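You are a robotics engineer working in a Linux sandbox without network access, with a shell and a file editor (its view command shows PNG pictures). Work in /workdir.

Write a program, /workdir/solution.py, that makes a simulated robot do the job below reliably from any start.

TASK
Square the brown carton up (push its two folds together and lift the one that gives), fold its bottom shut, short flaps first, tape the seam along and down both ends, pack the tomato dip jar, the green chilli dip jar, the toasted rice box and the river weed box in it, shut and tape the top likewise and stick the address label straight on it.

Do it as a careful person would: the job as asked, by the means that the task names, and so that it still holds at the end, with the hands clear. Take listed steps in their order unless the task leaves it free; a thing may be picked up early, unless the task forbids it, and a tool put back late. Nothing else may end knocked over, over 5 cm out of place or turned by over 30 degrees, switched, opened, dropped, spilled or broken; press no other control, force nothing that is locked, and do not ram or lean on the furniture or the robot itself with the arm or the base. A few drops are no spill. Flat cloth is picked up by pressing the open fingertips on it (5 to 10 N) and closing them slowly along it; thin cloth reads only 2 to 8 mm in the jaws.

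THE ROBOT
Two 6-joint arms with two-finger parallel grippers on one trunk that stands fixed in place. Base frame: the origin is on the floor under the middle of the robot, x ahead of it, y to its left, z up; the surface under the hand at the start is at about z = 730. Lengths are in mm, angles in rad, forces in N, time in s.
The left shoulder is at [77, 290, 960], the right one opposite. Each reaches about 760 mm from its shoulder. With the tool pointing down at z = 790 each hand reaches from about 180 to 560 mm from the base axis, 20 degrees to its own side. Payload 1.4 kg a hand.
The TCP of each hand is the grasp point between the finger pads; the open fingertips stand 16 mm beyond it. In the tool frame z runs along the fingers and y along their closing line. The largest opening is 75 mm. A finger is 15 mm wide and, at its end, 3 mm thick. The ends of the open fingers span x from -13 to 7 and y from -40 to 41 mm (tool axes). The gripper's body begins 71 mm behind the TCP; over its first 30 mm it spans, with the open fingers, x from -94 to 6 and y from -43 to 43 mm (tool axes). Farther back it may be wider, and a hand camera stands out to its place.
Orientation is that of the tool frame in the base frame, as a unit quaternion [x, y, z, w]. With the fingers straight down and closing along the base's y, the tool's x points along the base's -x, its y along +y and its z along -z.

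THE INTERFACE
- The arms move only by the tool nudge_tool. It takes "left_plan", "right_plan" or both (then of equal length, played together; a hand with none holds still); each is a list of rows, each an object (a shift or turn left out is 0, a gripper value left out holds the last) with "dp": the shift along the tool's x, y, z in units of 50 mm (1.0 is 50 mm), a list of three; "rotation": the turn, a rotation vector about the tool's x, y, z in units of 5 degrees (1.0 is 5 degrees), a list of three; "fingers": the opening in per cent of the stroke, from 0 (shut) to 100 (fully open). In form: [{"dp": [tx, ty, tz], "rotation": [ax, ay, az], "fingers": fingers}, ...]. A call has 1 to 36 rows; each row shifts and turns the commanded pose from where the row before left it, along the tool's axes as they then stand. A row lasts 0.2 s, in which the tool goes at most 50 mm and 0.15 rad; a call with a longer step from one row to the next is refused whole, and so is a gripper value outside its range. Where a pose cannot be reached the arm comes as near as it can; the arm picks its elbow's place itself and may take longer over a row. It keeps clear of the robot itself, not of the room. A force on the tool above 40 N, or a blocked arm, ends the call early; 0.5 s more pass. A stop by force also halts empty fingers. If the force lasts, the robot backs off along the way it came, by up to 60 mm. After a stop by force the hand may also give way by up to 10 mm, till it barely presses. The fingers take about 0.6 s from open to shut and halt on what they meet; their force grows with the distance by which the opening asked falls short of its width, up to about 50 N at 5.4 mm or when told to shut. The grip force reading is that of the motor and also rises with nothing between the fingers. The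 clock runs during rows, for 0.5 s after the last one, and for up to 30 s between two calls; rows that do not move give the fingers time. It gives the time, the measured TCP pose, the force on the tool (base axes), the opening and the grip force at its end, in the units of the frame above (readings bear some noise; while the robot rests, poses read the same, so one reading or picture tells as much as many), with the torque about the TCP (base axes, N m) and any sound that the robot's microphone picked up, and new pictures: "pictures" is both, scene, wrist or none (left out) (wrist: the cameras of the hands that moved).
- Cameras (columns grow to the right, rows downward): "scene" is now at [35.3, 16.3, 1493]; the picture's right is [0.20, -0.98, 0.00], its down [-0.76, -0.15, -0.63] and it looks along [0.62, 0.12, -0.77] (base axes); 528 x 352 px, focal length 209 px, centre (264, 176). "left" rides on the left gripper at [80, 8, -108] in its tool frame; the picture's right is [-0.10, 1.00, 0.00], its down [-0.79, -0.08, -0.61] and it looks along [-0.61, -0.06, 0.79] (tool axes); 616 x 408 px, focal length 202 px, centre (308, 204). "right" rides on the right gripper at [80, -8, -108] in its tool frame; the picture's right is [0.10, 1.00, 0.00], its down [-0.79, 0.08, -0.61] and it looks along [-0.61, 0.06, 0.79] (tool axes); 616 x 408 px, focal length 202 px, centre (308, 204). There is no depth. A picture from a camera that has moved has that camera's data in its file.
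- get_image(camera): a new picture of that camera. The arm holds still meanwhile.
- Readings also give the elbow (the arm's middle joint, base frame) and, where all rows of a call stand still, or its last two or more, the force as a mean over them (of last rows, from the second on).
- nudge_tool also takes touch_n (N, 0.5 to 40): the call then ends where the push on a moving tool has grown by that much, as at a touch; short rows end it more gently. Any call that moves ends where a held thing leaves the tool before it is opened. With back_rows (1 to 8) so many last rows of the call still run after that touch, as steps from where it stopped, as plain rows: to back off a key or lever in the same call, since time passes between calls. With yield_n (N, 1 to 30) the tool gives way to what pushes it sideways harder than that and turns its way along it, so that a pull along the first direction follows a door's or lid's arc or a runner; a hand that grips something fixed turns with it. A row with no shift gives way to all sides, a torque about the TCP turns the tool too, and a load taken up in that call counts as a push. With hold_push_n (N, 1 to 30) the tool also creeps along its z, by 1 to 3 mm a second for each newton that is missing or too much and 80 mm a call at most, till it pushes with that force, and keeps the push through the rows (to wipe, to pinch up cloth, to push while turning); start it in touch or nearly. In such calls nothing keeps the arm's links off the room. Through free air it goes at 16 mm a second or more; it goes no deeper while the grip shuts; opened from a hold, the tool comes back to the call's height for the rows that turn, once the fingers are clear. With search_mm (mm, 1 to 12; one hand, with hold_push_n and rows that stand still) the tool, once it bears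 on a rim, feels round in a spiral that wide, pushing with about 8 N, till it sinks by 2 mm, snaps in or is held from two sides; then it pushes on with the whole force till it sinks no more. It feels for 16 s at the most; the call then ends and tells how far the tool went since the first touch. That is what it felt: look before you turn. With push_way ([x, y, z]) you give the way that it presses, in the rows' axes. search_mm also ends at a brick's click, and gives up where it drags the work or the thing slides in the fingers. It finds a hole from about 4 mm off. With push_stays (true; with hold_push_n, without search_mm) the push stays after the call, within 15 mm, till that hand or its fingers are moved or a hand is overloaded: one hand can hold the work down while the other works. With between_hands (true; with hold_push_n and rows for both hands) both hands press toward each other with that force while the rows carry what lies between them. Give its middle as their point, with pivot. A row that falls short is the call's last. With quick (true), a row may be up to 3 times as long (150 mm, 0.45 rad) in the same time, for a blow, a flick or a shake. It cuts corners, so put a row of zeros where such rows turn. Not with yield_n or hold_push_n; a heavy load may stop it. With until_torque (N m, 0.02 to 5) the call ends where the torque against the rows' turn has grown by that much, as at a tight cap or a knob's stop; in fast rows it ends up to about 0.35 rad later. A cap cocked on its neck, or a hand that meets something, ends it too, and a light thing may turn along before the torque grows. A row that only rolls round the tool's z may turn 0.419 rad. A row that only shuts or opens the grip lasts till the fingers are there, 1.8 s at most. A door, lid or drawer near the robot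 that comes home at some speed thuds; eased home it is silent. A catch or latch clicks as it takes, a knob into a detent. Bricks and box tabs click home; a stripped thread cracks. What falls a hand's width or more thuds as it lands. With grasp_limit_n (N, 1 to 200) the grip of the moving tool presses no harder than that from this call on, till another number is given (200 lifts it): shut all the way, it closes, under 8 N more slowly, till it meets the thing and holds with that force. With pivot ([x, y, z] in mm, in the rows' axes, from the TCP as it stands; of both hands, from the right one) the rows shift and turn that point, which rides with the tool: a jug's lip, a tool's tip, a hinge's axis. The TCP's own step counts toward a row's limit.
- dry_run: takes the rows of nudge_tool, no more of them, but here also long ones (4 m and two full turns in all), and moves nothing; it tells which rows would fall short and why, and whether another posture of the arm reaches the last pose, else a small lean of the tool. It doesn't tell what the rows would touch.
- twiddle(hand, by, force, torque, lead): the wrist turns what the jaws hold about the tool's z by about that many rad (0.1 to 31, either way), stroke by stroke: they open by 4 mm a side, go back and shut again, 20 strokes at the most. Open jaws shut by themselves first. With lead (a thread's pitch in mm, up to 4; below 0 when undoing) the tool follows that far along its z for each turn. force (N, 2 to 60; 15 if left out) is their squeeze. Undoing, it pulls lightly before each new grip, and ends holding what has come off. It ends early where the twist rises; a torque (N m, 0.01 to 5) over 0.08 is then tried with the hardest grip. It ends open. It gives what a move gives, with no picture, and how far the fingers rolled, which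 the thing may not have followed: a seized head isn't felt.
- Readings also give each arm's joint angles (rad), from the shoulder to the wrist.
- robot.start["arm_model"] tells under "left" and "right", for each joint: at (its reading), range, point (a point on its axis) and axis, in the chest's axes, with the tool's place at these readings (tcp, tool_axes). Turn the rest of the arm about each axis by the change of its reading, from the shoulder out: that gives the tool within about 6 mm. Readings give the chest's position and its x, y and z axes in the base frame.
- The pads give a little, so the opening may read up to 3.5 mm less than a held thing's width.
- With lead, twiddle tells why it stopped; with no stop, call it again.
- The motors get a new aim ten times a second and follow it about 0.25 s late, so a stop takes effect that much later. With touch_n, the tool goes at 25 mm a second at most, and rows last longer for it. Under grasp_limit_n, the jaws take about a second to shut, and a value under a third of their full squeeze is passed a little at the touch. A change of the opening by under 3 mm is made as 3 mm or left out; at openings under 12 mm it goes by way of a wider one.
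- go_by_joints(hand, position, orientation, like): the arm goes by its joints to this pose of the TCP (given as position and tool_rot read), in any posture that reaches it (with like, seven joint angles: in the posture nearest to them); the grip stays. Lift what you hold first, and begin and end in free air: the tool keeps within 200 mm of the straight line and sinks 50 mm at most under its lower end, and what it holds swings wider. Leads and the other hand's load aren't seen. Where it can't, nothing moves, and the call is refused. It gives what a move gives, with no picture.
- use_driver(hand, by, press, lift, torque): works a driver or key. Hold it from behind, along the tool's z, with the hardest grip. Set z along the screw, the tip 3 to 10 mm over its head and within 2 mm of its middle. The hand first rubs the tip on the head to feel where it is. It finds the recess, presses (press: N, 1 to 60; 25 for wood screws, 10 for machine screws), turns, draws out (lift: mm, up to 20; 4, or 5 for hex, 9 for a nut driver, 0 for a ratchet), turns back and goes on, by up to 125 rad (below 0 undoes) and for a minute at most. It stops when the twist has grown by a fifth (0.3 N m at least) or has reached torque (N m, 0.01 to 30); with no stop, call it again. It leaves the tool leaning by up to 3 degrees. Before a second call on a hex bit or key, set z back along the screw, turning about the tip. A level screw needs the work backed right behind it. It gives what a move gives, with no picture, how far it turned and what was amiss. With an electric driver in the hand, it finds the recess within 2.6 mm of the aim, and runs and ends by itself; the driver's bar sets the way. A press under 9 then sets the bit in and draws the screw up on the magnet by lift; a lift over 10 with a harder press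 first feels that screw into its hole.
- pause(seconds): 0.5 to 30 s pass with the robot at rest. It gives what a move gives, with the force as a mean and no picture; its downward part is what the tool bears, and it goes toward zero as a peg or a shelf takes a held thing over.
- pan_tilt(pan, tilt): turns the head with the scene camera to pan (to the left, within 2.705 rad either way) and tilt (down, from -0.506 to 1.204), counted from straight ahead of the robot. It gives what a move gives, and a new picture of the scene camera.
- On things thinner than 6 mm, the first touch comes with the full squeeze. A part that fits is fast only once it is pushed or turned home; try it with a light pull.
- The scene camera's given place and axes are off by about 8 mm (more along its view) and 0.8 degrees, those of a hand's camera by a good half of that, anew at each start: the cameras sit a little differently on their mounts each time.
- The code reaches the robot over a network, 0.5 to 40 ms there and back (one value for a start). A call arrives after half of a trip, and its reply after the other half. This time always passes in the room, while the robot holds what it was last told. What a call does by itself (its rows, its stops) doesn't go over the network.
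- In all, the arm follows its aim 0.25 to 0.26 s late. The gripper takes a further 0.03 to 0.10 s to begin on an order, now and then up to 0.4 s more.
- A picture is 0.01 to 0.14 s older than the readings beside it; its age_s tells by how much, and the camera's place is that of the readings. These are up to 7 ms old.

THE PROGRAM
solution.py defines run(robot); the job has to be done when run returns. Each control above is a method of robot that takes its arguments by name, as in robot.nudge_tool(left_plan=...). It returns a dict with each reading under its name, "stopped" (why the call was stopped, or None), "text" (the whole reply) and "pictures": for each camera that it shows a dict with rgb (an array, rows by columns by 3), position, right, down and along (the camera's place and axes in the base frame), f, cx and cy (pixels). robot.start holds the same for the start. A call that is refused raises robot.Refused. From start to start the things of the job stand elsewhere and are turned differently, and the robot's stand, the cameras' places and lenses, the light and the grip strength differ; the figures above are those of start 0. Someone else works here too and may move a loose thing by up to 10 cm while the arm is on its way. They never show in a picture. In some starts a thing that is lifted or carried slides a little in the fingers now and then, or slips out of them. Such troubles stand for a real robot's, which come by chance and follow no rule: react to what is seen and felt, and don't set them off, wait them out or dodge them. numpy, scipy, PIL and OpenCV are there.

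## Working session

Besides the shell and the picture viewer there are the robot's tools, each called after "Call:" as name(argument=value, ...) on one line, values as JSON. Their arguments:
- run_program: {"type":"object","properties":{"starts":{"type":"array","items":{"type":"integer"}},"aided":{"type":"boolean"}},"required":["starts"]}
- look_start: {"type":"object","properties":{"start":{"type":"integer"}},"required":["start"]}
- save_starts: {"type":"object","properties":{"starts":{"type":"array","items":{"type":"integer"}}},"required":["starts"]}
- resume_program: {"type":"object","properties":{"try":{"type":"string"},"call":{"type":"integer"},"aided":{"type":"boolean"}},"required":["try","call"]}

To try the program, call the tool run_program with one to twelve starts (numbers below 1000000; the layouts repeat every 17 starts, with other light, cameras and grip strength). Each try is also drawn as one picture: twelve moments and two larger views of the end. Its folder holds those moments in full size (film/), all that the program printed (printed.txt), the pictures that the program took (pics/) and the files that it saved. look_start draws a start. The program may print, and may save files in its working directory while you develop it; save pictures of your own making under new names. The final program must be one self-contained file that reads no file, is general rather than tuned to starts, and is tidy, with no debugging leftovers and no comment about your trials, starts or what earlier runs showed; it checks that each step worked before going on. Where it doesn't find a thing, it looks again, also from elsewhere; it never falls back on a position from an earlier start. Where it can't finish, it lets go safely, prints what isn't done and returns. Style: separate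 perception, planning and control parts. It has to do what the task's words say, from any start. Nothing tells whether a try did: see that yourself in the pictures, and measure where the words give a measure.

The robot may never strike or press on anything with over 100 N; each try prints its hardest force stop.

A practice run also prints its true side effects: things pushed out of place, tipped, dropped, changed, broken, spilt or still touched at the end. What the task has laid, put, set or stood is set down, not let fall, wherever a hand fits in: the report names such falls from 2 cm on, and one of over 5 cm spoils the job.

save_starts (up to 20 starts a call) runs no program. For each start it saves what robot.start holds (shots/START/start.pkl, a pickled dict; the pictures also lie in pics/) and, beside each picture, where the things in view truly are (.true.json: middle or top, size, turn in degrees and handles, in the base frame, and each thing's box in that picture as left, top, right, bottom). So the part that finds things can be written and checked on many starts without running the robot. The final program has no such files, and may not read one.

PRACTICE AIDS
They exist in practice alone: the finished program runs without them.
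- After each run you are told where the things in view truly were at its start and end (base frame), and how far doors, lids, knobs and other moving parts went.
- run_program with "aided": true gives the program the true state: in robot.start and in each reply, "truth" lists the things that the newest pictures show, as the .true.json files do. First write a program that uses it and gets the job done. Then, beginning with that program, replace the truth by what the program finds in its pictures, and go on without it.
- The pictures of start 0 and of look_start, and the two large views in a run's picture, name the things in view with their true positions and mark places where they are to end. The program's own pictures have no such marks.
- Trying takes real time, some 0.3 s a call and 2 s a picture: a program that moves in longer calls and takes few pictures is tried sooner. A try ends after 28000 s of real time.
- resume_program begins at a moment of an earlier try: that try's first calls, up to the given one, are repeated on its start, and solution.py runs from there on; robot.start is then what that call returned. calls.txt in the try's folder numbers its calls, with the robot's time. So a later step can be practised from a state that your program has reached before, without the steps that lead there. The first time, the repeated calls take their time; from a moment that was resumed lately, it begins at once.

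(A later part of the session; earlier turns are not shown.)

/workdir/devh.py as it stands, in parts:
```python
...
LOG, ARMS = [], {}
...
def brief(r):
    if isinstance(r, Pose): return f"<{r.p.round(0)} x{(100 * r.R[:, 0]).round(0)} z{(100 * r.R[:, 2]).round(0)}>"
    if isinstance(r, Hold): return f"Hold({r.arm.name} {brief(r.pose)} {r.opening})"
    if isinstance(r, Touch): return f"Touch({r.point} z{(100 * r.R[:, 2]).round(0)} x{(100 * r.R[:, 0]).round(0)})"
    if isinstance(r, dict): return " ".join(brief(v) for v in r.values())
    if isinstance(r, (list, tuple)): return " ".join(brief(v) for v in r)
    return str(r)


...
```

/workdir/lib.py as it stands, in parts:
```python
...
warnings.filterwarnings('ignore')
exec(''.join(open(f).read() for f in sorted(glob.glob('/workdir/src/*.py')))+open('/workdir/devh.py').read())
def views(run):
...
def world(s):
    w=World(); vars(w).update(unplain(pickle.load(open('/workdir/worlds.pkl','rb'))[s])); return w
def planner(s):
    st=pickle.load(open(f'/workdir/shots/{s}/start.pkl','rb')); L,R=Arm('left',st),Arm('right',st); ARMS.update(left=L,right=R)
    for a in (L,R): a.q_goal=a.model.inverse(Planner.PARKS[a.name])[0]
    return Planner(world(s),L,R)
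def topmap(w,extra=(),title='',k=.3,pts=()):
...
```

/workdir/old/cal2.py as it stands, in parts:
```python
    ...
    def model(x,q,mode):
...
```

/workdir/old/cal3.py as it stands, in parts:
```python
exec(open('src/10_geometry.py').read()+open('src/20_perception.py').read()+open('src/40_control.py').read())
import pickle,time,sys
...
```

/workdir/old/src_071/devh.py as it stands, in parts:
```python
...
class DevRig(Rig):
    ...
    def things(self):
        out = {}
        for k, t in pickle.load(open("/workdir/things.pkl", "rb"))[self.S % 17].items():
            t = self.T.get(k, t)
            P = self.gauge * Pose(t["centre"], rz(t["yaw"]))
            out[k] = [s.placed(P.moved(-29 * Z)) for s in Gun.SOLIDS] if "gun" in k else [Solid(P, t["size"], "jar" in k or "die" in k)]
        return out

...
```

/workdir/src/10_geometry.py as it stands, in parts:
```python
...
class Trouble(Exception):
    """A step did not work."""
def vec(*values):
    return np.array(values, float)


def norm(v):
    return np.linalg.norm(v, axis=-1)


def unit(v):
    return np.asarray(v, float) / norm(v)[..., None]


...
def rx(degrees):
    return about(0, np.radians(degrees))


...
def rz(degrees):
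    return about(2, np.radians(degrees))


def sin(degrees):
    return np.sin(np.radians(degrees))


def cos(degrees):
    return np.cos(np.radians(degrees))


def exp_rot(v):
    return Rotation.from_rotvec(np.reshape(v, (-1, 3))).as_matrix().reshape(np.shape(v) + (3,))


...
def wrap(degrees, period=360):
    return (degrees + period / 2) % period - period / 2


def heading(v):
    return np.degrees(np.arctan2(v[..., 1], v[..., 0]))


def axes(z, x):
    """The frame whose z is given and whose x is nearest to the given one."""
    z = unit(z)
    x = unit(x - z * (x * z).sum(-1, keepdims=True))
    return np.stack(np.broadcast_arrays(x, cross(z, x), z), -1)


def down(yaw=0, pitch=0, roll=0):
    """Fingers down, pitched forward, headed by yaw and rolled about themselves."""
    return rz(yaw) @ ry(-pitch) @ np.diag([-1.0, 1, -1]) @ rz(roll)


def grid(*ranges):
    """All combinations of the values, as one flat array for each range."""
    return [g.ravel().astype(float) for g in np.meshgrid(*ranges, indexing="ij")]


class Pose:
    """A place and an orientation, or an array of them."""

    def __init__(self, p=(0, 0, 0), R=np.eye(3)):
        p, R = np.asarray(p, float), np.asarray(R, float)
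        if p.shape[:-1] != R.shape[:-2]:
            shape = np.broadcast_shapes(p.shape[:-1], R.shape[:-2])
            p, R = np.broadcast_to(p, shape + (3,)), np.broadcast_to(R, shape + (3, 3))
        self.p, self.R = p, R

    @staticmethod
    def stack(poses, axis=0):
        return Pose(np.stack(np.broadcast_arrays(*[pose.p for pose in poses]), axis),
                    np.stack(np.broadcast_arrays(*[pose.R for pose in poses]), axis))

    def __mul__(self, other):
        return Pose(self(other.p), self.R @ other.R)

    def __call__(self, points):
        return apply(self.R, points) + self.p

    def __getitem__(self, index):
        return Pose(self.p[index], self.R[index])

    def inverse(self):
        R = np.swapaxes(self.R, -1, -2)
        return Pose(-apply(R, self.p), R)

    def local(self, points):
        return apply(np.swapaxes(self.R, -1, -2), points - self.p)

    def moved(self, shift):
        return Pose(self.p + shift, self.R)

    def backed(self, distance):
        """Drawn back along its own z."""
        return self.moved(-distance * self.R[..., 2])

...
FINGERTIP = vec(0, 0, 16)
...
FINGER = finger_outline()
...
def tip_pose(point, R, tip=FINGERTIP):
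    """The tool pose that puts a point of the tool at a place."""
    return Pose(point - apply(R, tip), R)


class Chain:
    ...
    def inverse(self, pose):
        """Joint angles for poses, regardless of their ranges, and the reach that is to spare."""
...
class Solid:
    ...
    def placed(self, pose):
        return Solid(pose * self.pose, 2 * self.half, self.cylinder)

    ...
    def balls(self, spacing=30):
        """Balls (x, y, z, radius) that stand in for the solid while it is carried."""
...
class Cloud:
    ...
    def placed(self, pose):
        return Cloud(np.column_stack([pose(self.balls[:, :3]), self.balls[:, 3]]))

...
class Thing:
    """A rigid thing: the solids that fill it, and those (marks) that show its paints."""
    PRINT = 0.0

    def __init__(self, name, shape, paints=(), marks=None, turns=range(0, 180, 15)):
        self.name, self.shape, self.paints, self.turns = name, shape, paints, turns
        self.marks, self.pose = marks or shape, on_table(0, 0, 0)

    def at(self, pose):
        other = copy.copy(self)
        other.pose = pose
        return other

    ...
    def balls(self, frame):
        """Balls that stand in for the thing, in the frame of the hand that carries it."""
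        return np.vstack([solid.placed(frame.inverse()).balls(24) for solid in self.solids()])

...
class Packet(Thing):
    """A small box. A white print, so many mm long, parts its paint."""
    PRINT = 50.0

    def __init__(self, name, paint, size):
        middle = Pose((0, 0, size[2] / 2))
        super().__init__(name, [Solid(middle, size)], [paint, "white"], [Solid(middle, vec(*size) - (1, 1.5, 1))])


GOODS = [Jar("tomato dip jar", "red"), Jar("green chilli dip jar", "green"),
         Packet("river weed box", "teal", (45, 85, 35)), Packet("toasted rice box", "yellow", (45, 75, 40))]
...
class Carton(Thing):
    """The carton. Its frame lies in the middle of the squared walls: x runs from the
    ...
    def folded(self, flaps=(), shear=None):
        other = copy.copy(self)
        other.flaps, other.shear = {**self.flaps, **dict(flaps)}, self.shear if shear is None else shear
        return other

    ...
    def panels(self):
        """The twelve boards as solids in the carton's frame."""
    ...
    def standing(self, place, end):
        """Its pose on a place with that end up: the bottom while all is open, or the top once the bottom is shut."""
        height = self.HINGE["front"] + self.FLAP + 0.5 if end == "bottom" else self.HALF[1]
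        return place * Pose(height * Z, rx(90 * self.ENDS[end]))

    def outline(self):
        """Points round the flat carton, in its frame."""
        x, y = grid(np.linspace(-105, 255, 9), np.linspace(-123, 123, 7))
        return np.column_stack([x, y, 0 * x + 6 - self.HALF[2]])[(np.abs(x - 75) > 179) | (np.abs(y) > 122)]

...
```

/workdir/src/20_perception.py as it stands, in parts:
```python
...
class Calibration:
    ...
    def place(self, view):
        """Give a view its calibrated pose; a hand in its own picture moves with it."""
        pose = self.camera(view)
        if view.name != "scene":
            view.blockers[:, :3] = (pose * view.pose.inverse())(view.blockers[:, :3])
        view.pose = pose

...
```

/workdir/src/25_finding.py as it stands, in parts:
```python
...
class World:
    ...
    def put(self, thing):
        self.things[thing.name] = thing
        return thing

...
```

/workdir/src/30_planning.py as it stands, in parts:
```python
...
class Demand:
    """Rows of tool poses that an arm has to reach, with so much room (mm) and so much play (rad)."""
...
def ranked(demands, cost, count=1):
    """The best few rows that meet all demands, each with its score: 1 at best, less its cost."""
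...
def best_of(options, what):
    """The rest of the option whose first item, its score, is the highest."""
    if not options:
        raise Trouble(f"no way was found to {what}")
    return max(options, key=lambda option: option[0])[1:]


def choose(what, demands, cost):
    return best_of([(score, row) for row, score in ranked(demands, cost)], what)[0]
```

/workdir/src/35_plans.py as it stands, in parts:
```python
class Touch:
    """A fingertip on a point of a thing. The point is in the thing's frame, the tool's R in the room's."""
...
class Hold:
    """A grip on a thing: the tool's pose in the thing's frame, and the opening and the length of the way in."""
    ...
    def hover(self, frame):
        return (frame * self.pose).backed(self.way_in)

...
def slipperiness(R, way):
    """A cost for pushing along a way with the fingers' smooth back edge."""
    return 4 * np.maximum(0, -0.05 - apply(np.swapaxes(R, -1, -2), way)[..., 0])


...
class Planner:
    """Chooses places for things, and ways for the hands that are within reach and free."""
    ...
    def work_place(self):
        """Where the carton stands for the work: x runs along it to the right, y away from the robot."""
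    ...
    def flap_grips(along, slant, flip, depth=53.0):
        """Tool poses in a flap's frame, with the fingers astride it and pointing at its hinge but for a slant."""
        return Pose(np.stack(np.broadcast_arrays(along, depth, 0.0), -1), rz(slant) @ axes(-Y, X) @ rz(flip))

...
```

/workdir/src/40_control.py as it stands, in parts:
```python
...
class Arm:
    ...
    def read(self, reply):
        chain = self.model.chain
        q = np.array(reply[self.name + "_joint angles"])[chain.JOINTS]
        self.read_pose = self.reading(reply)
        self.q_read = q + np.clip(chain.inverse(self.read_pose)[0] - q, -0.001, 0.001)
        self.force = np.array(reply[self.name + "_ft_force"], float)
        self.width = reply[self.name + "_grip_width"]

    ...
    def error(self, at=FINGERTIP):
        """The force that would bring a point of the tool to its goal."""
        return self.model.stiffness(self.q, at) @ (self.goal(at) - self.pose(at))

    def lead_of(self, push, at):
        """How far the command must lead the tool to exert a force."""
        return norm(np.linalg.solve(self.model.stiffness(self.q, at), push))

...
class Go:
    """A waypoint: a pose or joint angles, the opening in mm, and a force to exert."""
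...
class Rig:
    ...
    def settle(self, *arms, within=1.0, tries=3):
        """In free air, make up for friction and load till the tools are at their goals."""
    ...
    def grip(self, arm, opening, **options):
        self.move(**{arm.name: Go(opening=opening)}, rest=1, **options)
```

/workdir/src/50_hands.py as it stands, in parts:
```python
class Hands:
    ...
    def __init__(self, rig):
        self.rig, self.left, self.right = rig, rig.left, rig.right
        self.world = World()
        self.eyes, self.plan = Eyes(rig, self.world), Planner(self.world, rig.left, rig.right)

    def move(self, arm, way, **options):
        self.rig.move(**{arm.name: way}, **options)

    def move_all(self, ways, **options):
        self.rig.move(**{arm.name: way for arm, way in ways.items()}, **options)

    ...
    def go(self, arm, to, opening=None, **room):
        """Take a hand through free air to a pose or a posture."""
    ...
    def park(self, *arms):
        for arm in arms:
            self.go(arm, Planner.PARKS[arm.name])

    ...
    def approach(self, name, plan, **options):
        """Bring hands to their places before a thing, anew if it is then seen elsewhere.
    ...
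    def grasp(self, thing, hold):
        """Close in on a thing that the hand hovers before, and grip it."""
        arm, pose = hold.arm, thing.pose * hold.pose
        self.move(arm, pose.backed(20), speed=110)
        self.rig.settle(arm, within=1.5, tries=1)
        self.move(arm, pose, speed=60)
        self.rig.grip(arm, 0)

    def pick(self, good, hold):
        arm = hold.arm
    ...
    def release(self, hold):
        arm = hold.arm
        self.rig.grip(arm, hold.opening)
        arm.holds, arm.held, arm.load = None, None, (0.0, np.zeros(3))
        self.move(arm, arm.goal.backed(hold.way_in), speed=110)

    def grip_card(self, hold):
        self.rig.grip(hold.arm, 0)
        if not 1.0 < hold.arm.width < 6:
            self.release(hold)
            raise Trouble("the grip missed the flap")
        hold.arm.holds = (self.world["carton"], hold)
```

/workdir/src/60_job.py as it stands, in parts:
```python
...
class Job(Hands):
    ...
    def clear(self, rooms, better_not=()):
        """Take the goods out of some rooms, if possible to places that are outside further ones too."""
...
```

```bash
cd /workdir && for r in 036 037; do echo "=== $r"; awk '/^RESUME *= *\(/{p=1} p' runs/${r}*/solution.py 2>/dev/null | awk '/^def main/{m=1} m||/^RESUME/' | cut -c1-220 | head -24; done; cut -c1-200 runs/040*/printed.txt | head -40; cut -c1-200 runs/041*/printed.txt | head -24
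```

```text
=== 036
RESUME=('035_start5',143)
def main(b):
    L,R=b.left,b.right
    c=b.box('held')
    b.move(right=R.goal.moved(vec(0,0,30)),speed=40); b.state(); b.box()
    b.move(right=R.goal.moved(vec(0,0,110)),speed=80); b.box()
    b.call('pause',seconds=10); c=b.box()
    b.look('right')
    b.grip(L,40); b.move(left=L.goal.backed(60)); c=b.box('released')
    b.park(L,carton=c)
    hold_flap(b,c,R,'front','bottom',-Y); c=b.box('held')
=== 037
RESUME=('036_start5',162)
def main(b):
    L,R=b.left,b.right
    c=b.box('held')
    t=press_flap(b,c,L,'left','bottom',holder=R,steps=((0,15,30),(45,60),(75,90),(105,120),(135,150)),stay=True)
    b.move(left=Go(L.pose,push=0*Z),right=Go(push=0*Z),speed=40); b.move(left=L.goal.moved(vec(0,-15,40)),speed=40); b.box()
    b.move(left=L.goal.moved(vec(0,0,110)),speed=80); b.box('free'); b.look('left')
[213] released box [435. -84. 854.] X [   4. -100.   -0.] Y [   0.    0. -100.] shear 89 Rb=73 Bb=-7 Lb=85
hold 75.0 -80.0 0.0 0.0 0.56
   width 2.6
[221]  box [433. -85. 854.] X [   4. -100.   -0.] Y [   0.    0. -100.] shear 89 Rb=73 Bb=-7 Lb=85
right right p s r 20.0 0.0 -30.0 m 1.0 d [ 29.6  17.1 -94. ] x [-45.5 -84.  -29.6] slope 0.58
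[227] goal 89 at 104 rho 43 f 7.4 k 0.27 shift [-0.4 -0.8  0. ] lag [ 7.7  5.2 13.4] F [ 1. -1.  2.]
[228] down box [432. -85. 854.] X [   4. -100.    0.] Y [   0.   -0. -100.] shear 89 Rb=102 Bb=-7 Lb=85
[229]  | L tip[377.8 -27.3 950.6] lag[-2.2 -1.  -1.4] F[-3.  1.  5.] w2.6 | R tip[ 455.7 -140.1  890.2] lag[ 8.5  6.6 13.5] F[2. 0. 2.] w0.0
[230] 25 box [433. -87. 854.] X [   3. -100.   -0.] Y [  -0.    0. -100.] shear 90 Fb=22 Rb=102 Bb=-7 Lb=85
[231]  | L tip[394.5 -26.6 938.2] lag[-1.  -1.1 -2.7] F[-1. -1.  8.] w2.6 | R tip[ 454.2 -139.7  889.6] lag[10.   6.2 14. ] F[0. 0. 2.] w0.0
[232] 50 box [431. -87. 854.] X [   1. -100.   -0.] Y [  -0.    0. -100.] shear 91 Fb=46 Rb=102 Bb=-7 Lb=86
[233]  | L tip[403.1 -24.6 918. ] lag[ 0.9 -2.6 -2.6] F[-0. -2.  7.] w2.6 | R tip[ 453.8 -139.4  889.4] lag[10.4  5.9 14.2] F[1. 1. 2.] w0.0
[234] 75 box [429. -85. 854.] X [   3. -100.    0.] Y [   0.   -0. -100.] shear 89 Fb=72 Ft=4 Rb=103 Bb=-7 Lb=89
[236] up box [429. -85. 854.] X [   3. -100.    0.] Y [   0.   -0. -100.] shear 89 Fb=72 Ft=4 Rb=88 Bb=-7 Lb=89
right back p s r 20.0 -20.0 -60.0 m 0.91 d [ 10.5  45.7 -88.3] x [  9.2 -88.9 -44.9] slope 0.37
[242] goal 9 at 16 rho 41 f 3.7 k 0.11 shift [-2.  3.  0.] lag [8.8 0.9 9.5] F [3. 0. 1.]
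[243] goal 32 at 27 rho 45 f 5.1 k 0.11 shift [-8.   5.5  0. ] lag [-1.8  2.5  4.9] F [ 6. -1.  2.]
[244] goal 43 at 34 rho 43 f 6.4 k 0.11 shift [-13.5   7.7   0. ] lag [-8.8  4.5  4.2] F [ 7. -1.  4.]
[245] goal 50 at 37 rho 42 f 7.6 k 0.12 shift [-14.9   8.1   0. ] lag [-15.8   6.8   2.3] F [ 6. -2.  4.]
[246]  box [407. -79. 852.] X [  -8. -100.   -0.] Y [   3.    0. -100.] shear 88 Fb=76 Rb=88 Bb=21 Lb=89 Lt=4
[247] goal 53 at 40 rho 43 f 8.8 k 0.12 shift [-14.8   8.1   0. ] lag [-17.6   6.2   0.7] F [ 8. -1.  6.]
[248] goal 56 at 55 rho 44 f 10.0 k 0.13 shift [-15.1   8.2   0. ] lag [-10.    5.7   5.8] F [ 6. -1.  4.]
[249] goal 71 at 64 rho 46 f 11.3 k 0.15 shift [-14.2   8.    0. ] lag [-13.4   5.   -2.7] F [ 6. -0. 12.]
[250] goal 80 at 66 rho 38 f 12.8 k 0.17 shift [-13.9   7.8   0. ] lag [-22.6   3.2  -6.4] F [ 4.  0. 14.]
[251]  box [406. -79. 852.] X [  -8. -100.   -0.] Y [   3.   -0. -100.] shear 88 Fb=77 Rb=88 Bb=55 Lb=89 Lt=4
[252] goal 82 at 65 rho 37 f 14.4 k 0.17 shift [-14.   8.   0.] lag [-23.6   2.6  -8.1] F [ 5.  0. 14.]
[253] goal 81 at 66 rho 37 f 16.2 k 0.17 shift [-13.9   8.2   0. ] lag [-23.1   2.6  -6.6] F [ 5.  0. 16.]
[254] goal 82 at 68 rho 36 f 17.0 k 0.18 shift [-13.7   7.9   0. ] lag [-23.8   2.6  -6.9] F [ 4. -0. 16.]
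[255] goal 84 at 66 rho 35 f 17.0 k 0.18 shift [-14.    8.1   0. ] lag [-25.1   2.6  -8.9] F [ 4.  0. 16.]
[256]  box [406. -78. 851.] X [  -8. -100.    0.] Y [   3.   -0. -100.] shear 88 Fb=77 Rb=88 Bb=55 Bt=-2 Lb=89 Lt=4
[257] goal 82 at 68 rho 35 f 17.0 k 0.18 shift [-13.7   8.1   0. ] lag [-24.7   2.5  -6.6] F [ 4. -1. 16.]
[258] goal 84 at 68 rho 36 f 17.0 k 0.18 shift [-13.6   8.    0. ] lag [-24.2   2.8  -8.1] F [ 5. -2. 17.]
[259] goal 84 at 67 rho 35 f 17.0 k 0.18 shift [-13.6   8.1   0. ] lag [-24.9   2.5  -8.9] F [ 4. -0. 16.]
[260] goal 83 at 64 rho 35 f 17.0 k 0.17 shift [-13.8   8.2   0. ] lag [-25.6   2.5  -8.8] F [ 2.  0. 16.]
[261]  box [406. -78. 851.] X [  -8. -100.   -0.] Y [   3.   -0. -100.] shear 88 Fb=77 Rb=88 Bb=56 Bt=-2 Lb=89 Lt=4
[262] goal 80 at 64 rho 35 f 17.0 k 0.17 shift [-14.2   8.5   0. ] lag [-25.1   2.2  -6.2] F [ 5. -0. 16.]
[263] goal 80 at 63 rho 34 f 17.0 k 0.16 shift [-14.5   8.4   0. ] lag [-26.    2.2  -6.4] F [ 5. -1. 15.]
[264] goal 79 at 64 rho 34 f 17.0 k 0.16 shift [-14.4   8.4   0. ] lag [-26.    2.4  -5.4] F [ 4. -1. 14.]
[265] goal 80 at 64 rho 34 f 17.0 k 0.16 shift [-14.3   8.4   0. ] lag [-26.1   2.3  -5.6] F [ 5.  0. 15.]
[266]  box [406. -78. 851.] X [  -8. -100.   -0.] Y [   3.   -0. -100.] shear 88 Fb=77 Rb=88 Bb=56 Bt=-2 Lb=89 Lt=4
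[237]  box [429. -85. 854.] X [   3. -100.    0.] Y [   0.   -0. -100.] shear 89 Fb=72 Ft=4 Rb=88 Bb=-7 Lb=89
hold 75.0 -60.0 180.0 0.0 0.26
   width 2.8
[244]  box [427. -83. 854.] X [   2. -100.    0.] Y [   0.   -0. -100.] shear 88 Fb=73 Ft=3 Rb=88 Lb=89
[245]  | L tip[400.6 -26.  916.4] lag[ 3.4 -1.2 -0.9] F[-2. -5.  7.] w2.6 | R tip[ 462.4 -156.1  929.6] lag[ -2.3   8.5 -22.4] F[-1.  0. 24.] w8.8
[246]  box [425. -86. 858.] X [  -0. -100.   -1.] Y [   4.    1. -100.] shear 87 Fb=77 Ft=2 Rb=89 Bb=59 Lb=89
[247]  | L tip[400.3 -23.7 912.5] lag[ 5.1 -0.8 -6. ] F[-1. -2.  8.] w2.4 | R tip[ 461.7 -154.   924.8] lag[ -1.5   6.4 -17.6] F[ 1.  1. 21.] w9.2
[248]  box [422. -85. 853.] X [  -0. -100.   -0.] Y [   1.    0. -100.] shear 87 Fb=77 Ft=7 Rb=89 Bb=60 Lb=89
[252]  box [434. -85. 861.] X [  -1. -100.    0.] Y [ 18.  -0. -98.] shear 88 Fb=44 Ft=-60 Rb=89 Bb=74 Lb=89
[256]  box [420. -85. 852.] X [   0. -100.   -0.] Y [   3.    0. -100.] shear 88 Fb=44 Ft=-27 Rb=88 Bb=39 Lb=88
shut [[30, 1, -54], [30, -1, 100], [35, 1, -53], [35, -1, 100], [40, 1, -54], [40, -1, 100], [45, 1, -58], [45, -1, 100], [50, 1, -65], [50, -1, 100], [55, 1, -78], [55, -1, 100], [60, 1, -95], [60, -
[261] ready box [420. -85. 852.] X [   0. -100.    0.] Y [   3.   -0. -100.] shear 88 Fb=44 Ft=-27 Rb=88 Bb=39 Lb=88
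[261]  | L tip[416.9 -34.5 967.5] lag[-0.4 -0.4  0.9] F[-0.  0.  0.] w75.0 | R tip[ 262.7 -477.6  979.5] lag[ -7.2  -2.4 -14.6] F[ 1. -0.  1.] w29.6
[262] 45 3 | L tip[409.  -27.4 943.9] lag[ 8.  -7.5  9.6] F[ 3. -1.  1.] w56.0
[263]  box [420. -85. 852.] X [  -0. -100.   -0.] Y [   3.    0. -100.] shear 88 Fb=45 Ft=-27 Rb=88 Bb=39 Lb=88
[264] 55 8 | L tip[399.6 -17.6 919.6] lag[ 17.6 -17.3  25.3] F[-3.  2.  2.] w42.0
[265]  box [426. -85. 852.] X [  -3. -100.   -0.] Y [   3.    0. -100.] shear 88 Fb=56 Ft=-27 Rb=88 Bb=38 Lb=89
   STOP stopped in row 4 (left hand): the held thing left the tool; the commanded pose is now the measured one
Traceback (most recent call last):
  File "solution.py", line 1198, in run
    try: main(b)
         ~~~~^^^
  File "solution.py", line 1371, in main
    P,t=at(a); b.move(left=Go(P,opening=min(75,2*(75-64*sin(a))-3),push=-f*Z,at=t),speed=50); b.state(f'{a} {f}',arms=[L]); b.box()
```

View /workdir/runs/076_start5/film.png

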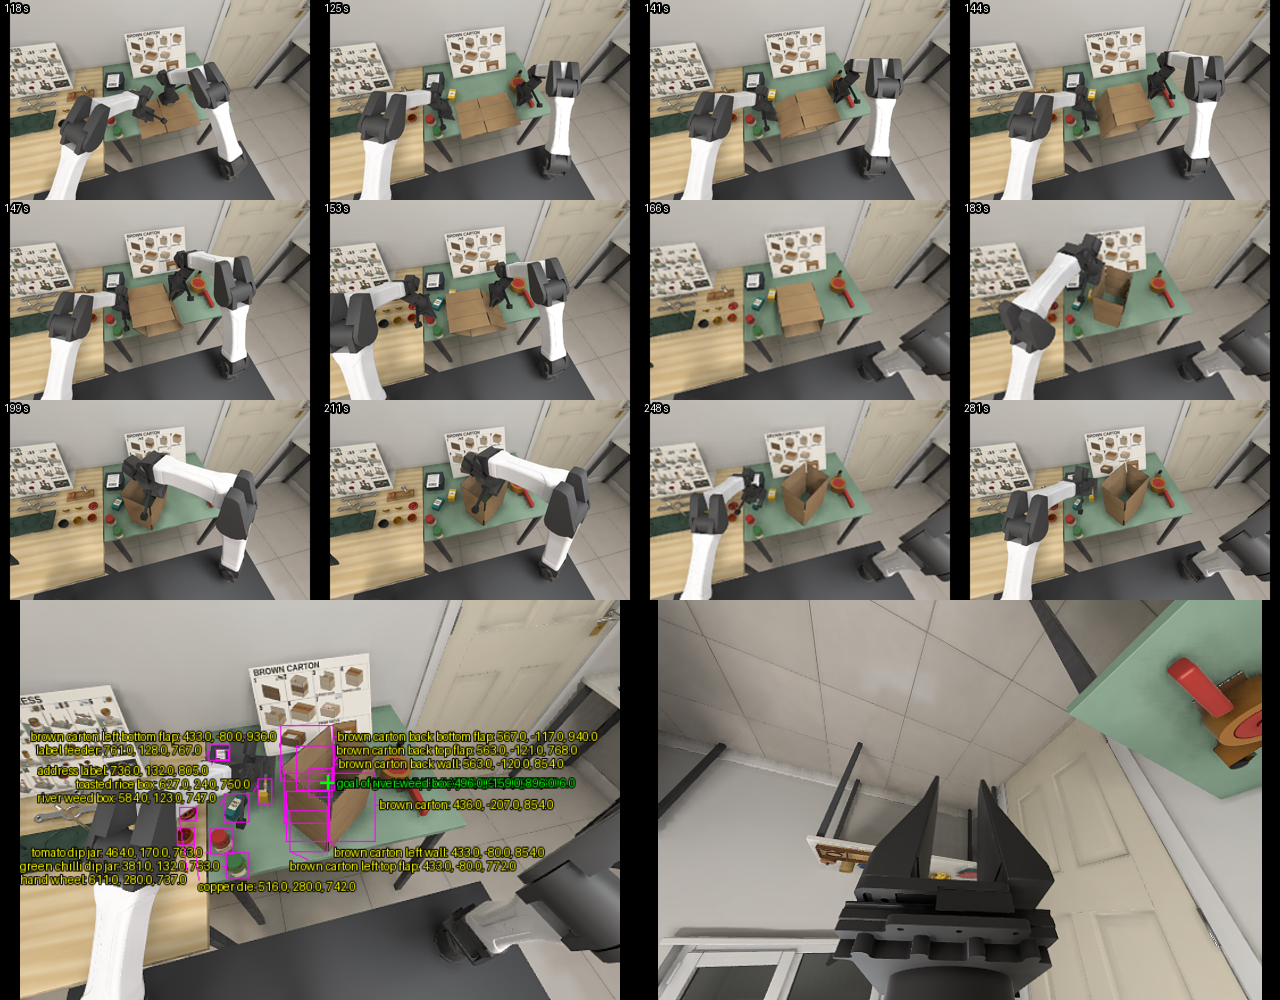

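```bash
cd /workdir && python - <<'E'
import re
p='src/10_geometry.py'; s=open(p).read()
s=s.replace('''    """A rigid thing: the solids that fill it, and those (marks) that show its paints."""
    PRINT = 0.0
''','''    """A rigid thing: the solids that fill it, and those (marks) that show its paints."""
    PRINT, SQUEEZE = 0.0, 200.0
''')
s=s.replace('''    PRINT = 50.0
''','''    PRINT, SQUEEZE = 50.0, 12.0
''')
s=s.replace('''    def outline(self):
        """Points round the flat carton''','''    @staticmethod
    def long_walls(end):
        """The near and the far wall of the carton at the work place, with that end up."""
        return ("front", "back")[::-Carton.ENDS[end]]

    def pushed_to(self, name, end, tool):
        """The angle to which the shut fingers at a pose have pushed a flap."""
        _, out, inward = self.flap(name, end, 0).local(tool(FINGER)).T
        reach = np.hypot(out, inward)
        angles = np.degrees(np.arctan2(inward, out) + self.CARD / 2 / reach)
        return wrap(angles[reach <= max(self.FLAP, reach.min() + 1)] - 90).max() + 90

    def outline(self):
        """Points round the flat carton''')
open(p,'w').write(s)

p='src/50_hands.py'; s=open(p).read()
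s=s.replace('''        self.rig.grip(arm, 0)

    def pick''','''        self.rig.grip(arm, 0, grasp_limit_n=thing.SQUEEZE)

    def pick''')
s=s.replace("self.rig.grip(hold.arm, 0)","self.rig.grip(hold.arm, 0, grasp_limit_n=Carton.SQUEEZE)")
open(p,'w').write(s)
E
cat > src/36_closing.py <<'E'


class Fold:
    """Shut fingers that push a flap down. The tool turns along with the flap by a part of its angle."""

    def __init__(self, wall, end, along, R, part):
        self.wall, self.end, self.along, self.R, self.part = wall, end, along, R, part

    def __getitem__(self, rows):
        return Fold(self.wall, self.end, self.along[rows], self.R[rows], self.part[rows])

    def touch(self, carton, angle, gap=0):
        """The tool's pose with the flap at an angle, and its push for each newton across the flap."""
        flap, reach = carton.flap(self.wall, self.end, angle), np.interp(angle, (0, 60), (52, 60))
        R = exp_rot(np.multiply.outer(self.part, np.radians(angle - 90) * flap.R[:, 0])) @ self.R
        _, out, inward = np.moveaxis((FINGER - FINGERTIP) @ np.swapaxes(flap.R.T @ R, -1, -2), -1, 0)
        deeper, depth, higher = (np.where(out + reach + d <= Carton.FLAP, inward, -99).max(-1) for d in (-6, 0, 2))
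        tip = flap(np.stack(np.broadcast_arrays(self.along, reach, -Carton.CARD / 2 - depth - gap), -1))
        return tip_pose(tip, R), flap.R[:, 2] - np.clip((deeper - higher) / 8, 0, 1.5)[..., None] * flap.R[:, 1]


class ClosingPlanner(Planner):
    """Plans the folding and the taping of the carton's upper end."""
    OVERBENT, HELD_DOWN, TUCKED, TURNED = 150.0, 97.0, 55.0, 76.0

    def leftward(self, wall, end):
        """The sign of the way to the left along a long flap."""
        carton = self.world["carton"]
        return -np.sign(carton.flap(wall, end).R[:, 0] @ carton.pose.R[:, 0])

    def fold(self, carton, wall, end, target, alongs, others):
        """The right hand's best way to push a short flap down, as a list of none or one, with its score.

        Others are the left arm's balls on the way and at the end. Along counts away from the robot."""
        along, pitch, swing, roll, part = grid(alongs, range(-10, 51, 10), range(-45, 46, 15), range(-120, 121, 20), (0, 0.25))
        flap = carton.flap(wall, end)
        R = down(heading(flap.p - self.right.model.chain.base), pitch) @ rx(swing) @ rz(roll)
        away = np.sign(flap.R[:, 0] @ carton.flap(Carton.long_walls(end)[0], end, 0).R[:, 2])
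        folds = Fold(wall, end, away * along, R, part)
        cost = 0.5 * (1 + R[:, 2, 2]) + np.abs(roll) / 900 + np.abs(along - alongs[0]) / 200
        for angle, weight in ((0, 0.3), (45, 1), (target, 2)):
            pose, push = folds.touch(carton, angle)
            cost += weight * (np.sqrt(np.maximum(norm(push) ** 2 - 1, 0)) + slipperiness(pose.R, unit(push)) / 4)
        folds, cost, demands = folds[cost < 1], cost[cost < 1], []
        for angle in np.linspace(0, target, 5):
            bent = carton.folded({(wall, end): angle})
            space = self.space(self.right, 0, skip=[carton.name], other=others[int(angle == target)], free_balls=16)
            space.near = [bent.panels()[wall, end].placed(carton.pose)]
            space.solids += [panel.placed(carton.pose) for key, panel in bent.panels().items() if key != (wall, end)]
            demands.append(Demand(space, [folds.touch(carton, angle, 15 * (angle == 0))[0]], 12, 0.2))
        return [(folds[row], score) for row, score in ranked(demands, cost)]

    def short_folds(self, end):
        """The left hand's hold on the near flap and its bend, and the right hand's folds of both short flaps."""
        carton, near = self.world["carton"], Carton.long_walls(end)[0]
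        along, slant, flip = grid((10, 40), range(-15, 61, 15), (0, 180))
        grips = self.flap_grips(self.leftward(near, end) * along, -self.leftward(near, end) * slant, flip)
        held, options = carton.folded({(near, end): -14}), []
        entry, poses = carton.flap(near, end) * grips, held.flap(near, end) * grips
        demand = Demand(self.space(self.left, 40, other=None), [entry.backed(55), entry], 8, 0.2)
        turn = self.flap_turn(near, end)
        sweep = self.left.balls([turn.hover(held.flap(near, end))] + [
            held.flap(near, end, angle) * turn.pose for angle in (-14, 20, self.TUCKED)], turn.opening)
        for row, merit in ranked([demand], np.abs(slant - 40) / 200 + np.abs(along - 30) / 300, 4):
            holding = self.left.balls([poses[row]], 4)
            both = np.concatenate([holding[0], sweep[0]]), holding[1]
            for left, score in self.fold(held.folded({("right", end): 85}), "left", end, self.HELD_DOWN, (35, 48), (holding, both)):
                for right, other in self.fold(held, "right", end, self.OVERBENT, (-15, 10), (holding, holding)):
                    options.append((merit + score + other, Hold(self.left, grips[row], 40, 55), -14, right, left))
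        return best_of(options, "fold the short flaps")

    def flap_turn(self, wall, end):
        """The left hand's hold on the left end of a long flap, by which it turns the flap down."""
        carton = self.world["carton"].folded({("left", end): 90, ("right", end): 90})
        slant, flip = grid((70, 75, 80, 85, 90), (0, 180))
        grips = self.flap_grips(self.leftward(wall, end) * 80, -self.leftward(wall, end) * slant, flip, 55)
        way = [carton.flap(wall, end, angle) * grips for angle in (None, 42, self.TURNED)]
        demands = [Demand(self.space(self.left, 30, put=[carton], other=None), [way[0].backed(55), way[0]], 6, 0.15),
                   Demand(self.space(self.left, 20, skip=[carton.name], other=None), way + [way[1].backed(55)], 10, 0.15)]
        return Hold(self.left, grips[choose("turn a long flap down", demands, np.abs(slant - 85) / 60)], 30, 55)

    @staticmethod
    def seam(carton, end):
        """The frame on the middle of the shut end: x runs along the seam to the left, z up."""
        return Pose(carton.pose((0, Carton.ENDS[end] * Carton.HALF[1], 0)), axes(Z, -carton.pose.R[:, 0]))

    def shutting(self, end):
        """The left hand's fingertips astride the seam, where they hold both long flaps down."""
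        seam = self.seam(self.world["carton"], end)
        along, lean = grid((55, 70), range(30, 61, 5))
        R = seam.R @ axes(np.column_stack([-sin(lean), 0 * lean, -cos(lean)]), X)
        touch = Touch(np.column_stack([along, 0 * along, 0 * along]), R, vec(6.5, 0, 16))
        shut = self.world["carton"].folded({(wall, end): 90 for wall in Carton.HINGE})
        demand = Demand(self.space(self.left, 60, touch=[shut], other=None), [touch.pose(seam, h * Z) for h in (75, 0)])
        row = choose("hold the flaps shut", [demand], np.abs(lean - 45) / 100 + along / 500)
        return Touch(touch.point[row], R[row], touch.tip)
E
cat > src/62_closing.py <<'E'

    # ---------------------------------------------------------------- folding an end shut

    def fold_flaps(self, end):
        """Fold the short flaps in, then crease the long ones over them."""
        near, far = Carton.long_walls(end)

        def plan(carton):
            hold, *_ = chosen = self.plan.short_folds(end)
            return chosen, lambda carton: {self.left: Go(hold.hover(carton.flap(near, end)), hold.opening)}

        carton, (hold, bend, right, left) = self.approach("carton", plan, spread=Carton.LOOSE)
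        self.move(self.left, carton.flap(near, end) * hold.pose, speed=80)
        self.grip_card(hold)
        self.turn_flap(hold, near, end, bend)
        self.push_flap(right, ClosingPlanner.OVERBENT)
        self.leave_flap(right, 85)
        self.push_flap(left, ClosingPlanner.HELD_DOWN)
        self.let_flap_go(hold, near, end, -4)
        hold = self.take_flap(near, end)
        self.turn_flap(hold, near, end, ClosingPlanner.TUCKED)
        self.leave_flap(left, 85)
        self.park(self.right)
        self.turn_flap(hold, near, end, ClosingPlanner.TURNED)
        self.let_flap_go(hold, near, end, 40)
        hold = self.take_flap(far, end)
        self.turn_flap(hold, far, end, ClosingPlanner.TURNED)
        self.let_flap_go(hold, far, end, 40)

    def push_flap(self, fold, target):
        """Push a short flap down with the right hand, while the left one holds the carton against it."""
        key, start = (fold.wall, fold.end), self.carton
        self.go(self.right, fold.touch(start, start.flaps[key], 18)[0], 0)
        self.rig.settle(self.right)
        self.move_all({self.right: fold.touch(start, start.flaps[key])[0], self.left: Go(push=-6 * Z, at=0 * Z)}, speed=60)
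        held, angle, extra = self.left.pose.p, start.flaps[key], 0.0
        for _ in range(18):
            goal = min(angle + 18, target + 5)
            pose, way = fold.touch(self.carton, goal)
            push = np.clip(1.2 + goal / 30 + extra, 0, 14) * way
            self.move_all({self.right: Go(pose, push=push), self.left: Go(push=-push * (1, 1, 0) - 6 * Z, at=0 * Z)}, speed=70)
            carton = start.at(start.pose.moved((self.left.pose.p - held) * (1, 1, 0)))
            angle = carton.pushed_to(*key, self.right.pose)
            self.world.put(carton.folded({key: angle}))
            extra += 0.6 * np.radians(goal - angle) * 60 / self.right.lead_of(unit(way), FINGERTIP)
            if angle > target - 1.5:
                return
        raise Trouble(f"the {fold.wall} flap did not go down")

    def leave_flap(self, fold, rest):
        """Let a pushed flap come back to where it rests, and lift the fingers off it."""
        key, carton = (fold.wall, fold.end), self.carton
        way = [Go(fold.touch(carton, angle)[0], push=0 * Z) for angle in np.linspace(carton.flaps[key], rest, 4)]
        self.move_all({self.right: way + [way[-1].to.moved(40 * Z)], self.left: Go(push=-3 * Z, at=0 * Z)}, speed=80)
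        self.world.put(carton.folded({key: rest}))

    def take_flap(self, wall, end):
        def plan(carton):
            hold = self.plan.flap_turn(wall, end)
            return hold, lambda carton: {self.left: Go(hold.hover(carton.flap(wall, end)), hold.opening)}

        carton, hold = self.approach("carton", plan, spread=Carton.LOOSE)
        self.move(self.left, carton.flap(wall, end) * hold.pose, speed=80)
        self.grip_card(hold)
        return hold

    def turn_flap(self, hold, wall, end, angle, weight=3.0):
        """Turn a gripped flap about its hinge, with some weight on it to keep the carton in place."""
        carton = self.carton
        self.move(hold.arm, [Go(carton.flap(wall, end, step) * hold.pose, push=-weight * Z, at=0 * Z)
                             for step in np.linspace(carton.flaps[wall, end], angle, 5)[1:]], speed=60, spin=0.5)
        self.world.put(carton.folded({(wall, end): angle}))

    def let_flap_go(self, hold, wall, end, rest):
        self.turn_flap(hold, wall, end, rest, 0.0)
        self.release(Hold(hold.arm, hold.pose, 24, hold.way_in))

    def shut_flaps(self, end):
        """Press both long flaps down with the left hand's open fingers, and keep them down."""
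        def plan(carton):
            touch = self.plan.shutting(end)
            return touch, lambda carton: {self.left: Go(touch.pose(self.plan.seam(carton, end), 75 * Z), 75)}

        carton, touch = self.approach("carton", plan, spread=Carton.LOOSE)
        arm, seam, opening = self.left, self.plan.seam(carton, end), 75
        for _ in range(20):
            height = seam.local(arm.pose(touch.tip))[2]
            if height < 3:
                return self.world.put(carton.folded({(wall, end): 90 for wall in Carton.HINGE}))
            opening = min(opening, np.interp(height, (4, 14, 24, 32, 38), (24, 32, 46, 60, 75)))
            push = arm.push + 0.9 * arm.error(touch.tip)
            self.move(arm, Go(touch.pose(seam, max(height - 14, -5) * Z), opening, push * min(1, 20 / norm(push)), touch.tip), speed=70)
        raise Trouble("the long flaps did not go down")
E
sed -i 's/Eyes(rig, self.world), Planner(self.world/Eyes(rig, self.world), ClosingPlanner(self.world/' src/50_hands.py
sed -i 's/^_trace(Planner, .*/_trace(ClosingPlanner, "short_folds", "flap_turn", "shutting")\n&/' devh.py
python - <<'E'
s=open('/workdir/devh.py').read()
s=s.replace('''    if isinstance(r, dict): return " ".join(brief''','''    if isinstance(r, Fold): return f"Fold({r.wall} {r.along} z{(100 * r.R[:, 2]).round(0)} x{(100 * r.R[:, 0]).round(0)} {r.part})"
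    if isinstance(r, dict): return " ".join(brief''')
open('/workdir/devh.py','w').write(s)
s=open('/workdir/lib.py').read()
s=s.replace("return Planner(world(s),L,R)","return ClosingPlanner(world(s),L,R)")
open('/workdir/lib.py','w').write(s)
E
cat > t.py <<'E'
from lib import *
for s in (5,0):
  P=planner(s); place=P.work_place()
  for g in GOODS: del P.world.things[g.name]
  for end in ('bottom','top'):
    c=Carton(Pose(),88); c=c.at(c.standing(place,end))
    if end=='top': c=c.folded({(w,'bottom'):90 for w in Carton.HINGE})
    P.world.put(c); print(s,end,place.p,heading(place.R[:,0]))
    for f in (lambda:P.short_folds(end),lambda:P.flap_turn(Carton.long_walls(end)[1],end),lambda:P.shutting(end)):
        try: f()
        except Trouble as e: print(e)
    print('\n'.join(LOG)); LOG.clear()
E
python t.py
```

```text
5 bottom [ 490. -160.  730.] -52.0
no way was found to fold the short flaps
[0] plan work_place 0.0s <[ 490. -160.  730.] x[ 62. -79.   0.] z[  0.   0. 100.]>
[0] plan flap_turn 0.0s Hold(left <[80. 55.  0.] x[   9. -100.    0.] z[-100.   -9.    0.]> 30)
[0] plan flap_turn 0.0s Hold(left <[-80.  55.   0.] x[  -9. -100.    0.] z[100.  -9.   0.]> 30)
[0] plan shutting 0.0s Touch([55.  0.  0.] z[ 44. -56. -71.] x[-44.  56. -71.])
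5 top [ 490. -160.  730.] -52.0
[0] plan flap_turn 0.0s Hold(left <[80. 55.  0.] x[ 26. -97.   0.] z[-97. -26.   0.]> 30)
[0] plan short_folds 1.2s Hold(left <[40. 53.  0.] x[ 50. -87.   0.] z[-87. -50.   0.]> 40) -14 Fold(right -10.0 z[ 10.  51. -85.] x[  1. -86. -52.] 0.0) Fold(left 35.0 z[-13.  51. -85.] x[  3. -86. -51.] 0.25)
[0] plan flap_turn 0.0s Hold(left <[-80.  55.   0.] x[-34. -94.   0.] z[ 94. -34.   0.]> 30)
[0] plan shutting 0.0s Touch([55.  0.  0.] z[ 44. -56. -71.] x[-44.  56. -71.])
0 bottom [ 460. -160.  730.] -52.0
no way was found to fold the short flaps
[0] plan work_place 0.0s <[ 460. -160.  730.] x[ 62. -79.   0.] z[  0.   0. 100.]>
[0] plan flap_turn 0.0s Hold(left <[80. 55.  0.] x[ 26. -97.   0.] z[-97. -26.   0.]> 30)
[0] plan flap_turn 0.0s Hold(left <[-80.  55.   0.] x[-26. -97.   0.] z[ 97. -26.   0.]> 30)
[0] plan shutting 0.0s Touch([55.  0.  0.] z[ 44. -56. -71.] x[-44.  56. -71.])
0 top [ 460. -160.  730.] -52.0
[0] plan flap_turn 0.0s Hold(left <[80. 55.  0.] x[ 34. -94.   0.] z[-94. -34.   0.]> 30)
[0] plan short_folds 1.1s Hold(left <[40. 53.  0.] x[ 50. -87.   0.] z[-87. -50.   0.]> 40) -14 Fold(right -10.0 z[  9.  51. -85.] x[-33. -79. -51.] 0.0) Fold(left 35.0 z[-29.  66. -70.] x[ 34. -61. -72.] 0.0)
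[0] plan flap_turn 0.0s Hold(left <[-80.  55.   0.] x[-34. -94.   0.] z[ 94. -34.   0.]> 30)
[0] plan shutting 0.0s Touch([55.  0.  0.] z[ 44. -56. -71.] x[-44.  56. -71.])
```

```bash
cd /workdir && cat > t.py <<'E'
from lib import *
P=planner(5); place=P.work_place()
for g in GOODS: del P.world.things[g.name]
L,R=P.left,P.right
for end in ('bottom','top'):
    c=Carton(Pose(),88); c=c.at(c.standing(place,end))
    if end=='top': c=c.folded({(w,'bottom'):90 for w in Carton.HINGE})
    P.world.put(c); near,far=Carton.long_walls(end); print(end)
    for wall in (near,far):
      lw=P.leftward(wall,end)
      for slant in (70,80,90):
        g=P.flap_grips(lw*80,-lw*slant,0,55)
        print(wall,slant,[ (round(float(L.model.inverse(p)[1]),2)) for p in [(c.flap(wall,end,0)*g).backed(55)]+[c.flap(wall,end,a)*g for a in (0,42,76)]], (c.flap(wall,end,76)*g).p, L.model.inverse(c.flap(wall,end,0)*g)[0].round(2).tolist())
    lw=P.leftward(near,end); held=c.folded({(near,end):-14}); turn=P.flap_turn(near,end)
    sweep=L.balls([turn.hover(held.flap(near,end))]+[held.flap(near,end,a)*turn.pose for a in (-14,20,55)],30)
    park=L.balls([Planner.PARKS['left']],0)
    print('alone',brief(P.fold(held,'left',end,97,(35,48),(park,park))),brief(P.fold(held,'right',end,150,(-15,10),(park,park))))
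    print('sweep',brief(P.fold(held,'left',end,97,(35,48),(park,sweep))))
    for al,sl in ((10,0),(40,0),(40,30),(40,45),(60,45),(60,60),(-40,0),(80,85)):
        g=P.flap_grips(lw*al,-lw*sl,0); p=held.flap(near,end)*g; b=L.balls([p],4)
        print(al,sl,round(float(L.model.inverse(p)[1]),2),round(float(L.model.inverse((c.flap(near,end)*g).backed(55))[1]),2),'L',brief(P.fold(held,'left',end,97,(35,48),(b,b))),'R',brief(P.fold(held,'right',end,150,(-15,10),(b,b))))
E
python t.py | cut -c1-260
```

```text
bottom
front 70 [0.41, 0.6, 0.56, 0.46] [ 422.3 -111.4  914.8] [0.96, 0.38, 1.95, -0.41, 1.62, 0.02]
front 80 [0.23, 0.45, 0.44, 0.31] [ 422.3 -111.4  914.8] [0.96, 0.41, 2.1, -0.76, 1.62, 0.01]
front 90 [0.12, 0.36, 0.34, 0.19] [ 422.3 -111.4  914.8] [0.96, 0.49, 2.19, -1.11, 1.63, -0.0]
back 70 [-0.95, -0.96, -0.32, 0.24] [462.3 -86.7 914.8] [0.57, 0.57, 2.06, -0.69, 1.26, 3.02]
back 80 [-1.01, -1.02, -0.32, 0.21] [462.3 -86.7 914.8] [0.57, 0.69, 2.09, -1.03, 1.24, 3.08]
back 90 [-1.08, -1.08, -0.35, 0.18] [462.3 -86.7 914.8] [0.58, 0.84, 2.06, -1.33, 1.24, 3.14]
alone Fold(left 35.0 z[  1.  31. -95.] x[ 39. -88. -28.] 0.25) 0.8867367323932099 Fold(right -10.0 z[ 24.  53. -81.] x[ 10. -85. -52.] 0.0) -0.17917206972824762
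sweep Fold(left 48.0 z[ 22.  72. -66.] x[ 30. -70. -65.] 0.25) -0.10825726051142315
10 0 -2.13 -2.35 L  R Fold(right -10.0 z[ 24.  53. -81.] x[ 10. -85. -52.] 0.0) -0.17917206972824762
40 0 -1.78 -2.01 L  R Fold(right -10.0 z[ 24.  53. -81.] x[ 10. -85. -52.] 0.0) -0.17917206972824762
40 30 -0.27 -0.21 L  R 
40 45 0.54 0.76 L  R Fold(right -10.0 z[ 24.  53. -81.] x[ 10. -85. -52.] 0.0) -0.17917206972824762
60 45 0.76 0.98 L  R Fold(right -10.0 z[ 24.  53. -81.] x[ 10. -85. -52.] 0.0) -0.17917206972824762
60 60 0.91 0.72 L  R Fold(right -10.0 z[ 24.  53. -81.] x[ 10. -85. -52.] 0.0) -0.17917206972824762
-40 0 -2.71 -2.92 L  R Fold(right -10.0 z[ 24.  53. -81.] x[ 10. -85. -52.] 0.0) -0.17917206972824762
80 85 0.41 0.16 L Fold(left 35.0 z[  1.  31. -95.] x[ 39. -88. -28.] 0.25) 0.8867367323932099 R Fold(right -10.0 z[ 24.  53. -81.] x[ 10. -85. -52.] 0.0) -0.17917206972824762
top
back 70 [0.31, 0.53, 0.55, 0.29] [ 425.6 -115.4  841.1] [0.96, 0.57, 2.02, -0.66, 1.62, 0.02]
back 80 [0.18, 0.43, 0.38, 0.14] [ 425.6 -115.4  841.1] [0.96, 0.64, 2.12, -1.01, 1.62, 0.01]
back 90 [0.03, 0.19, 0.12, 0.01] [ 425.6 -115.4  841.1] [0.96, 0.75, 2.17, -1.35, 1.63, 0.0]
front 70 [-0.94, -0.96, -0.32, 0.05] [459.2 -82.6 841.1] [0.57, 0.79, 2.09, -0.94, 1.25, 3.02]
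front 80 [-1.01, -1.02, -0.32, 0.01] [459.2 -82.6 841.1] [0.57, 0.94, 2.07, -1.25, 1.24, 3.08]
front 90 [-1.08, -1.08, -0.35, -0.0] [459.2 -82.6 841.1] [0.57, 1.1, 1.98, -1.51, 1.24, -3.14]
alone Fold(left 35.0 z[ 29.  18. -94.] x[ 37. -93.  -6.] 0.25) 0.8809574215040653 Fold(right -10.0 z[ 10.  51. -85.] x[  1. -86. -52.] 0.0) -0.18642099982635646
sweep Fold(left 35.0 z[-13.  51. -85.] x[  3. -86. -51.] 0.25) 0.011702549919526906
10 0 -1.93 -2.07 L  R Fold(right -10.0 z[ 10.  51. -85.] x[  1. -86. -52.] 0.0) -0.18642099982635646
40 0 -1.57 -1.72 L  R Fold(right -10.0 z[ 10.  51. -85.] x[  1. -86. -52.] 0.0) -0.18642099982635646
40 30 -0.01 0.15 L  R 
40 45 0.78 1.11 L  R Fold(right -10.0 z[ 10.  51. -85.] x[  1. -86. -52.] 0.0) -0.18642099982635646
60 45 1.02 0.99 L  R Fold(right -10.0 z[ 10.  51. -85.] x[  1. -86. -52.] 0.0) -0.18642099982635646
60 60 0.81 0.59 L Fold(left 35.0 z[  1.  31. -95.] x[ 39. -88. -28.] 0.25) 0.7847653175869296 R Fold(right -10.0 z[ 10.  51. -85.] x[  1. -86. -52.] 0.0) -0.18642099982635646
-40 0 -2.53 -2.67 L  R Fold(right -10.0 z[ 10.  51. -85.] x[  1. -86. -52.] 0.0) -0.18642099982635646
80 85 0.34 0.15 L Fold(left 35.0 z[ 29.  18. -94.] x[ 37. -93.  -6.] 0.25) 0.8809574215040653 R Fold(right -10.0 z[ 10.  51. -85.] x[  1. -86. -52.] 0.0) -0.18642099982635646
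```

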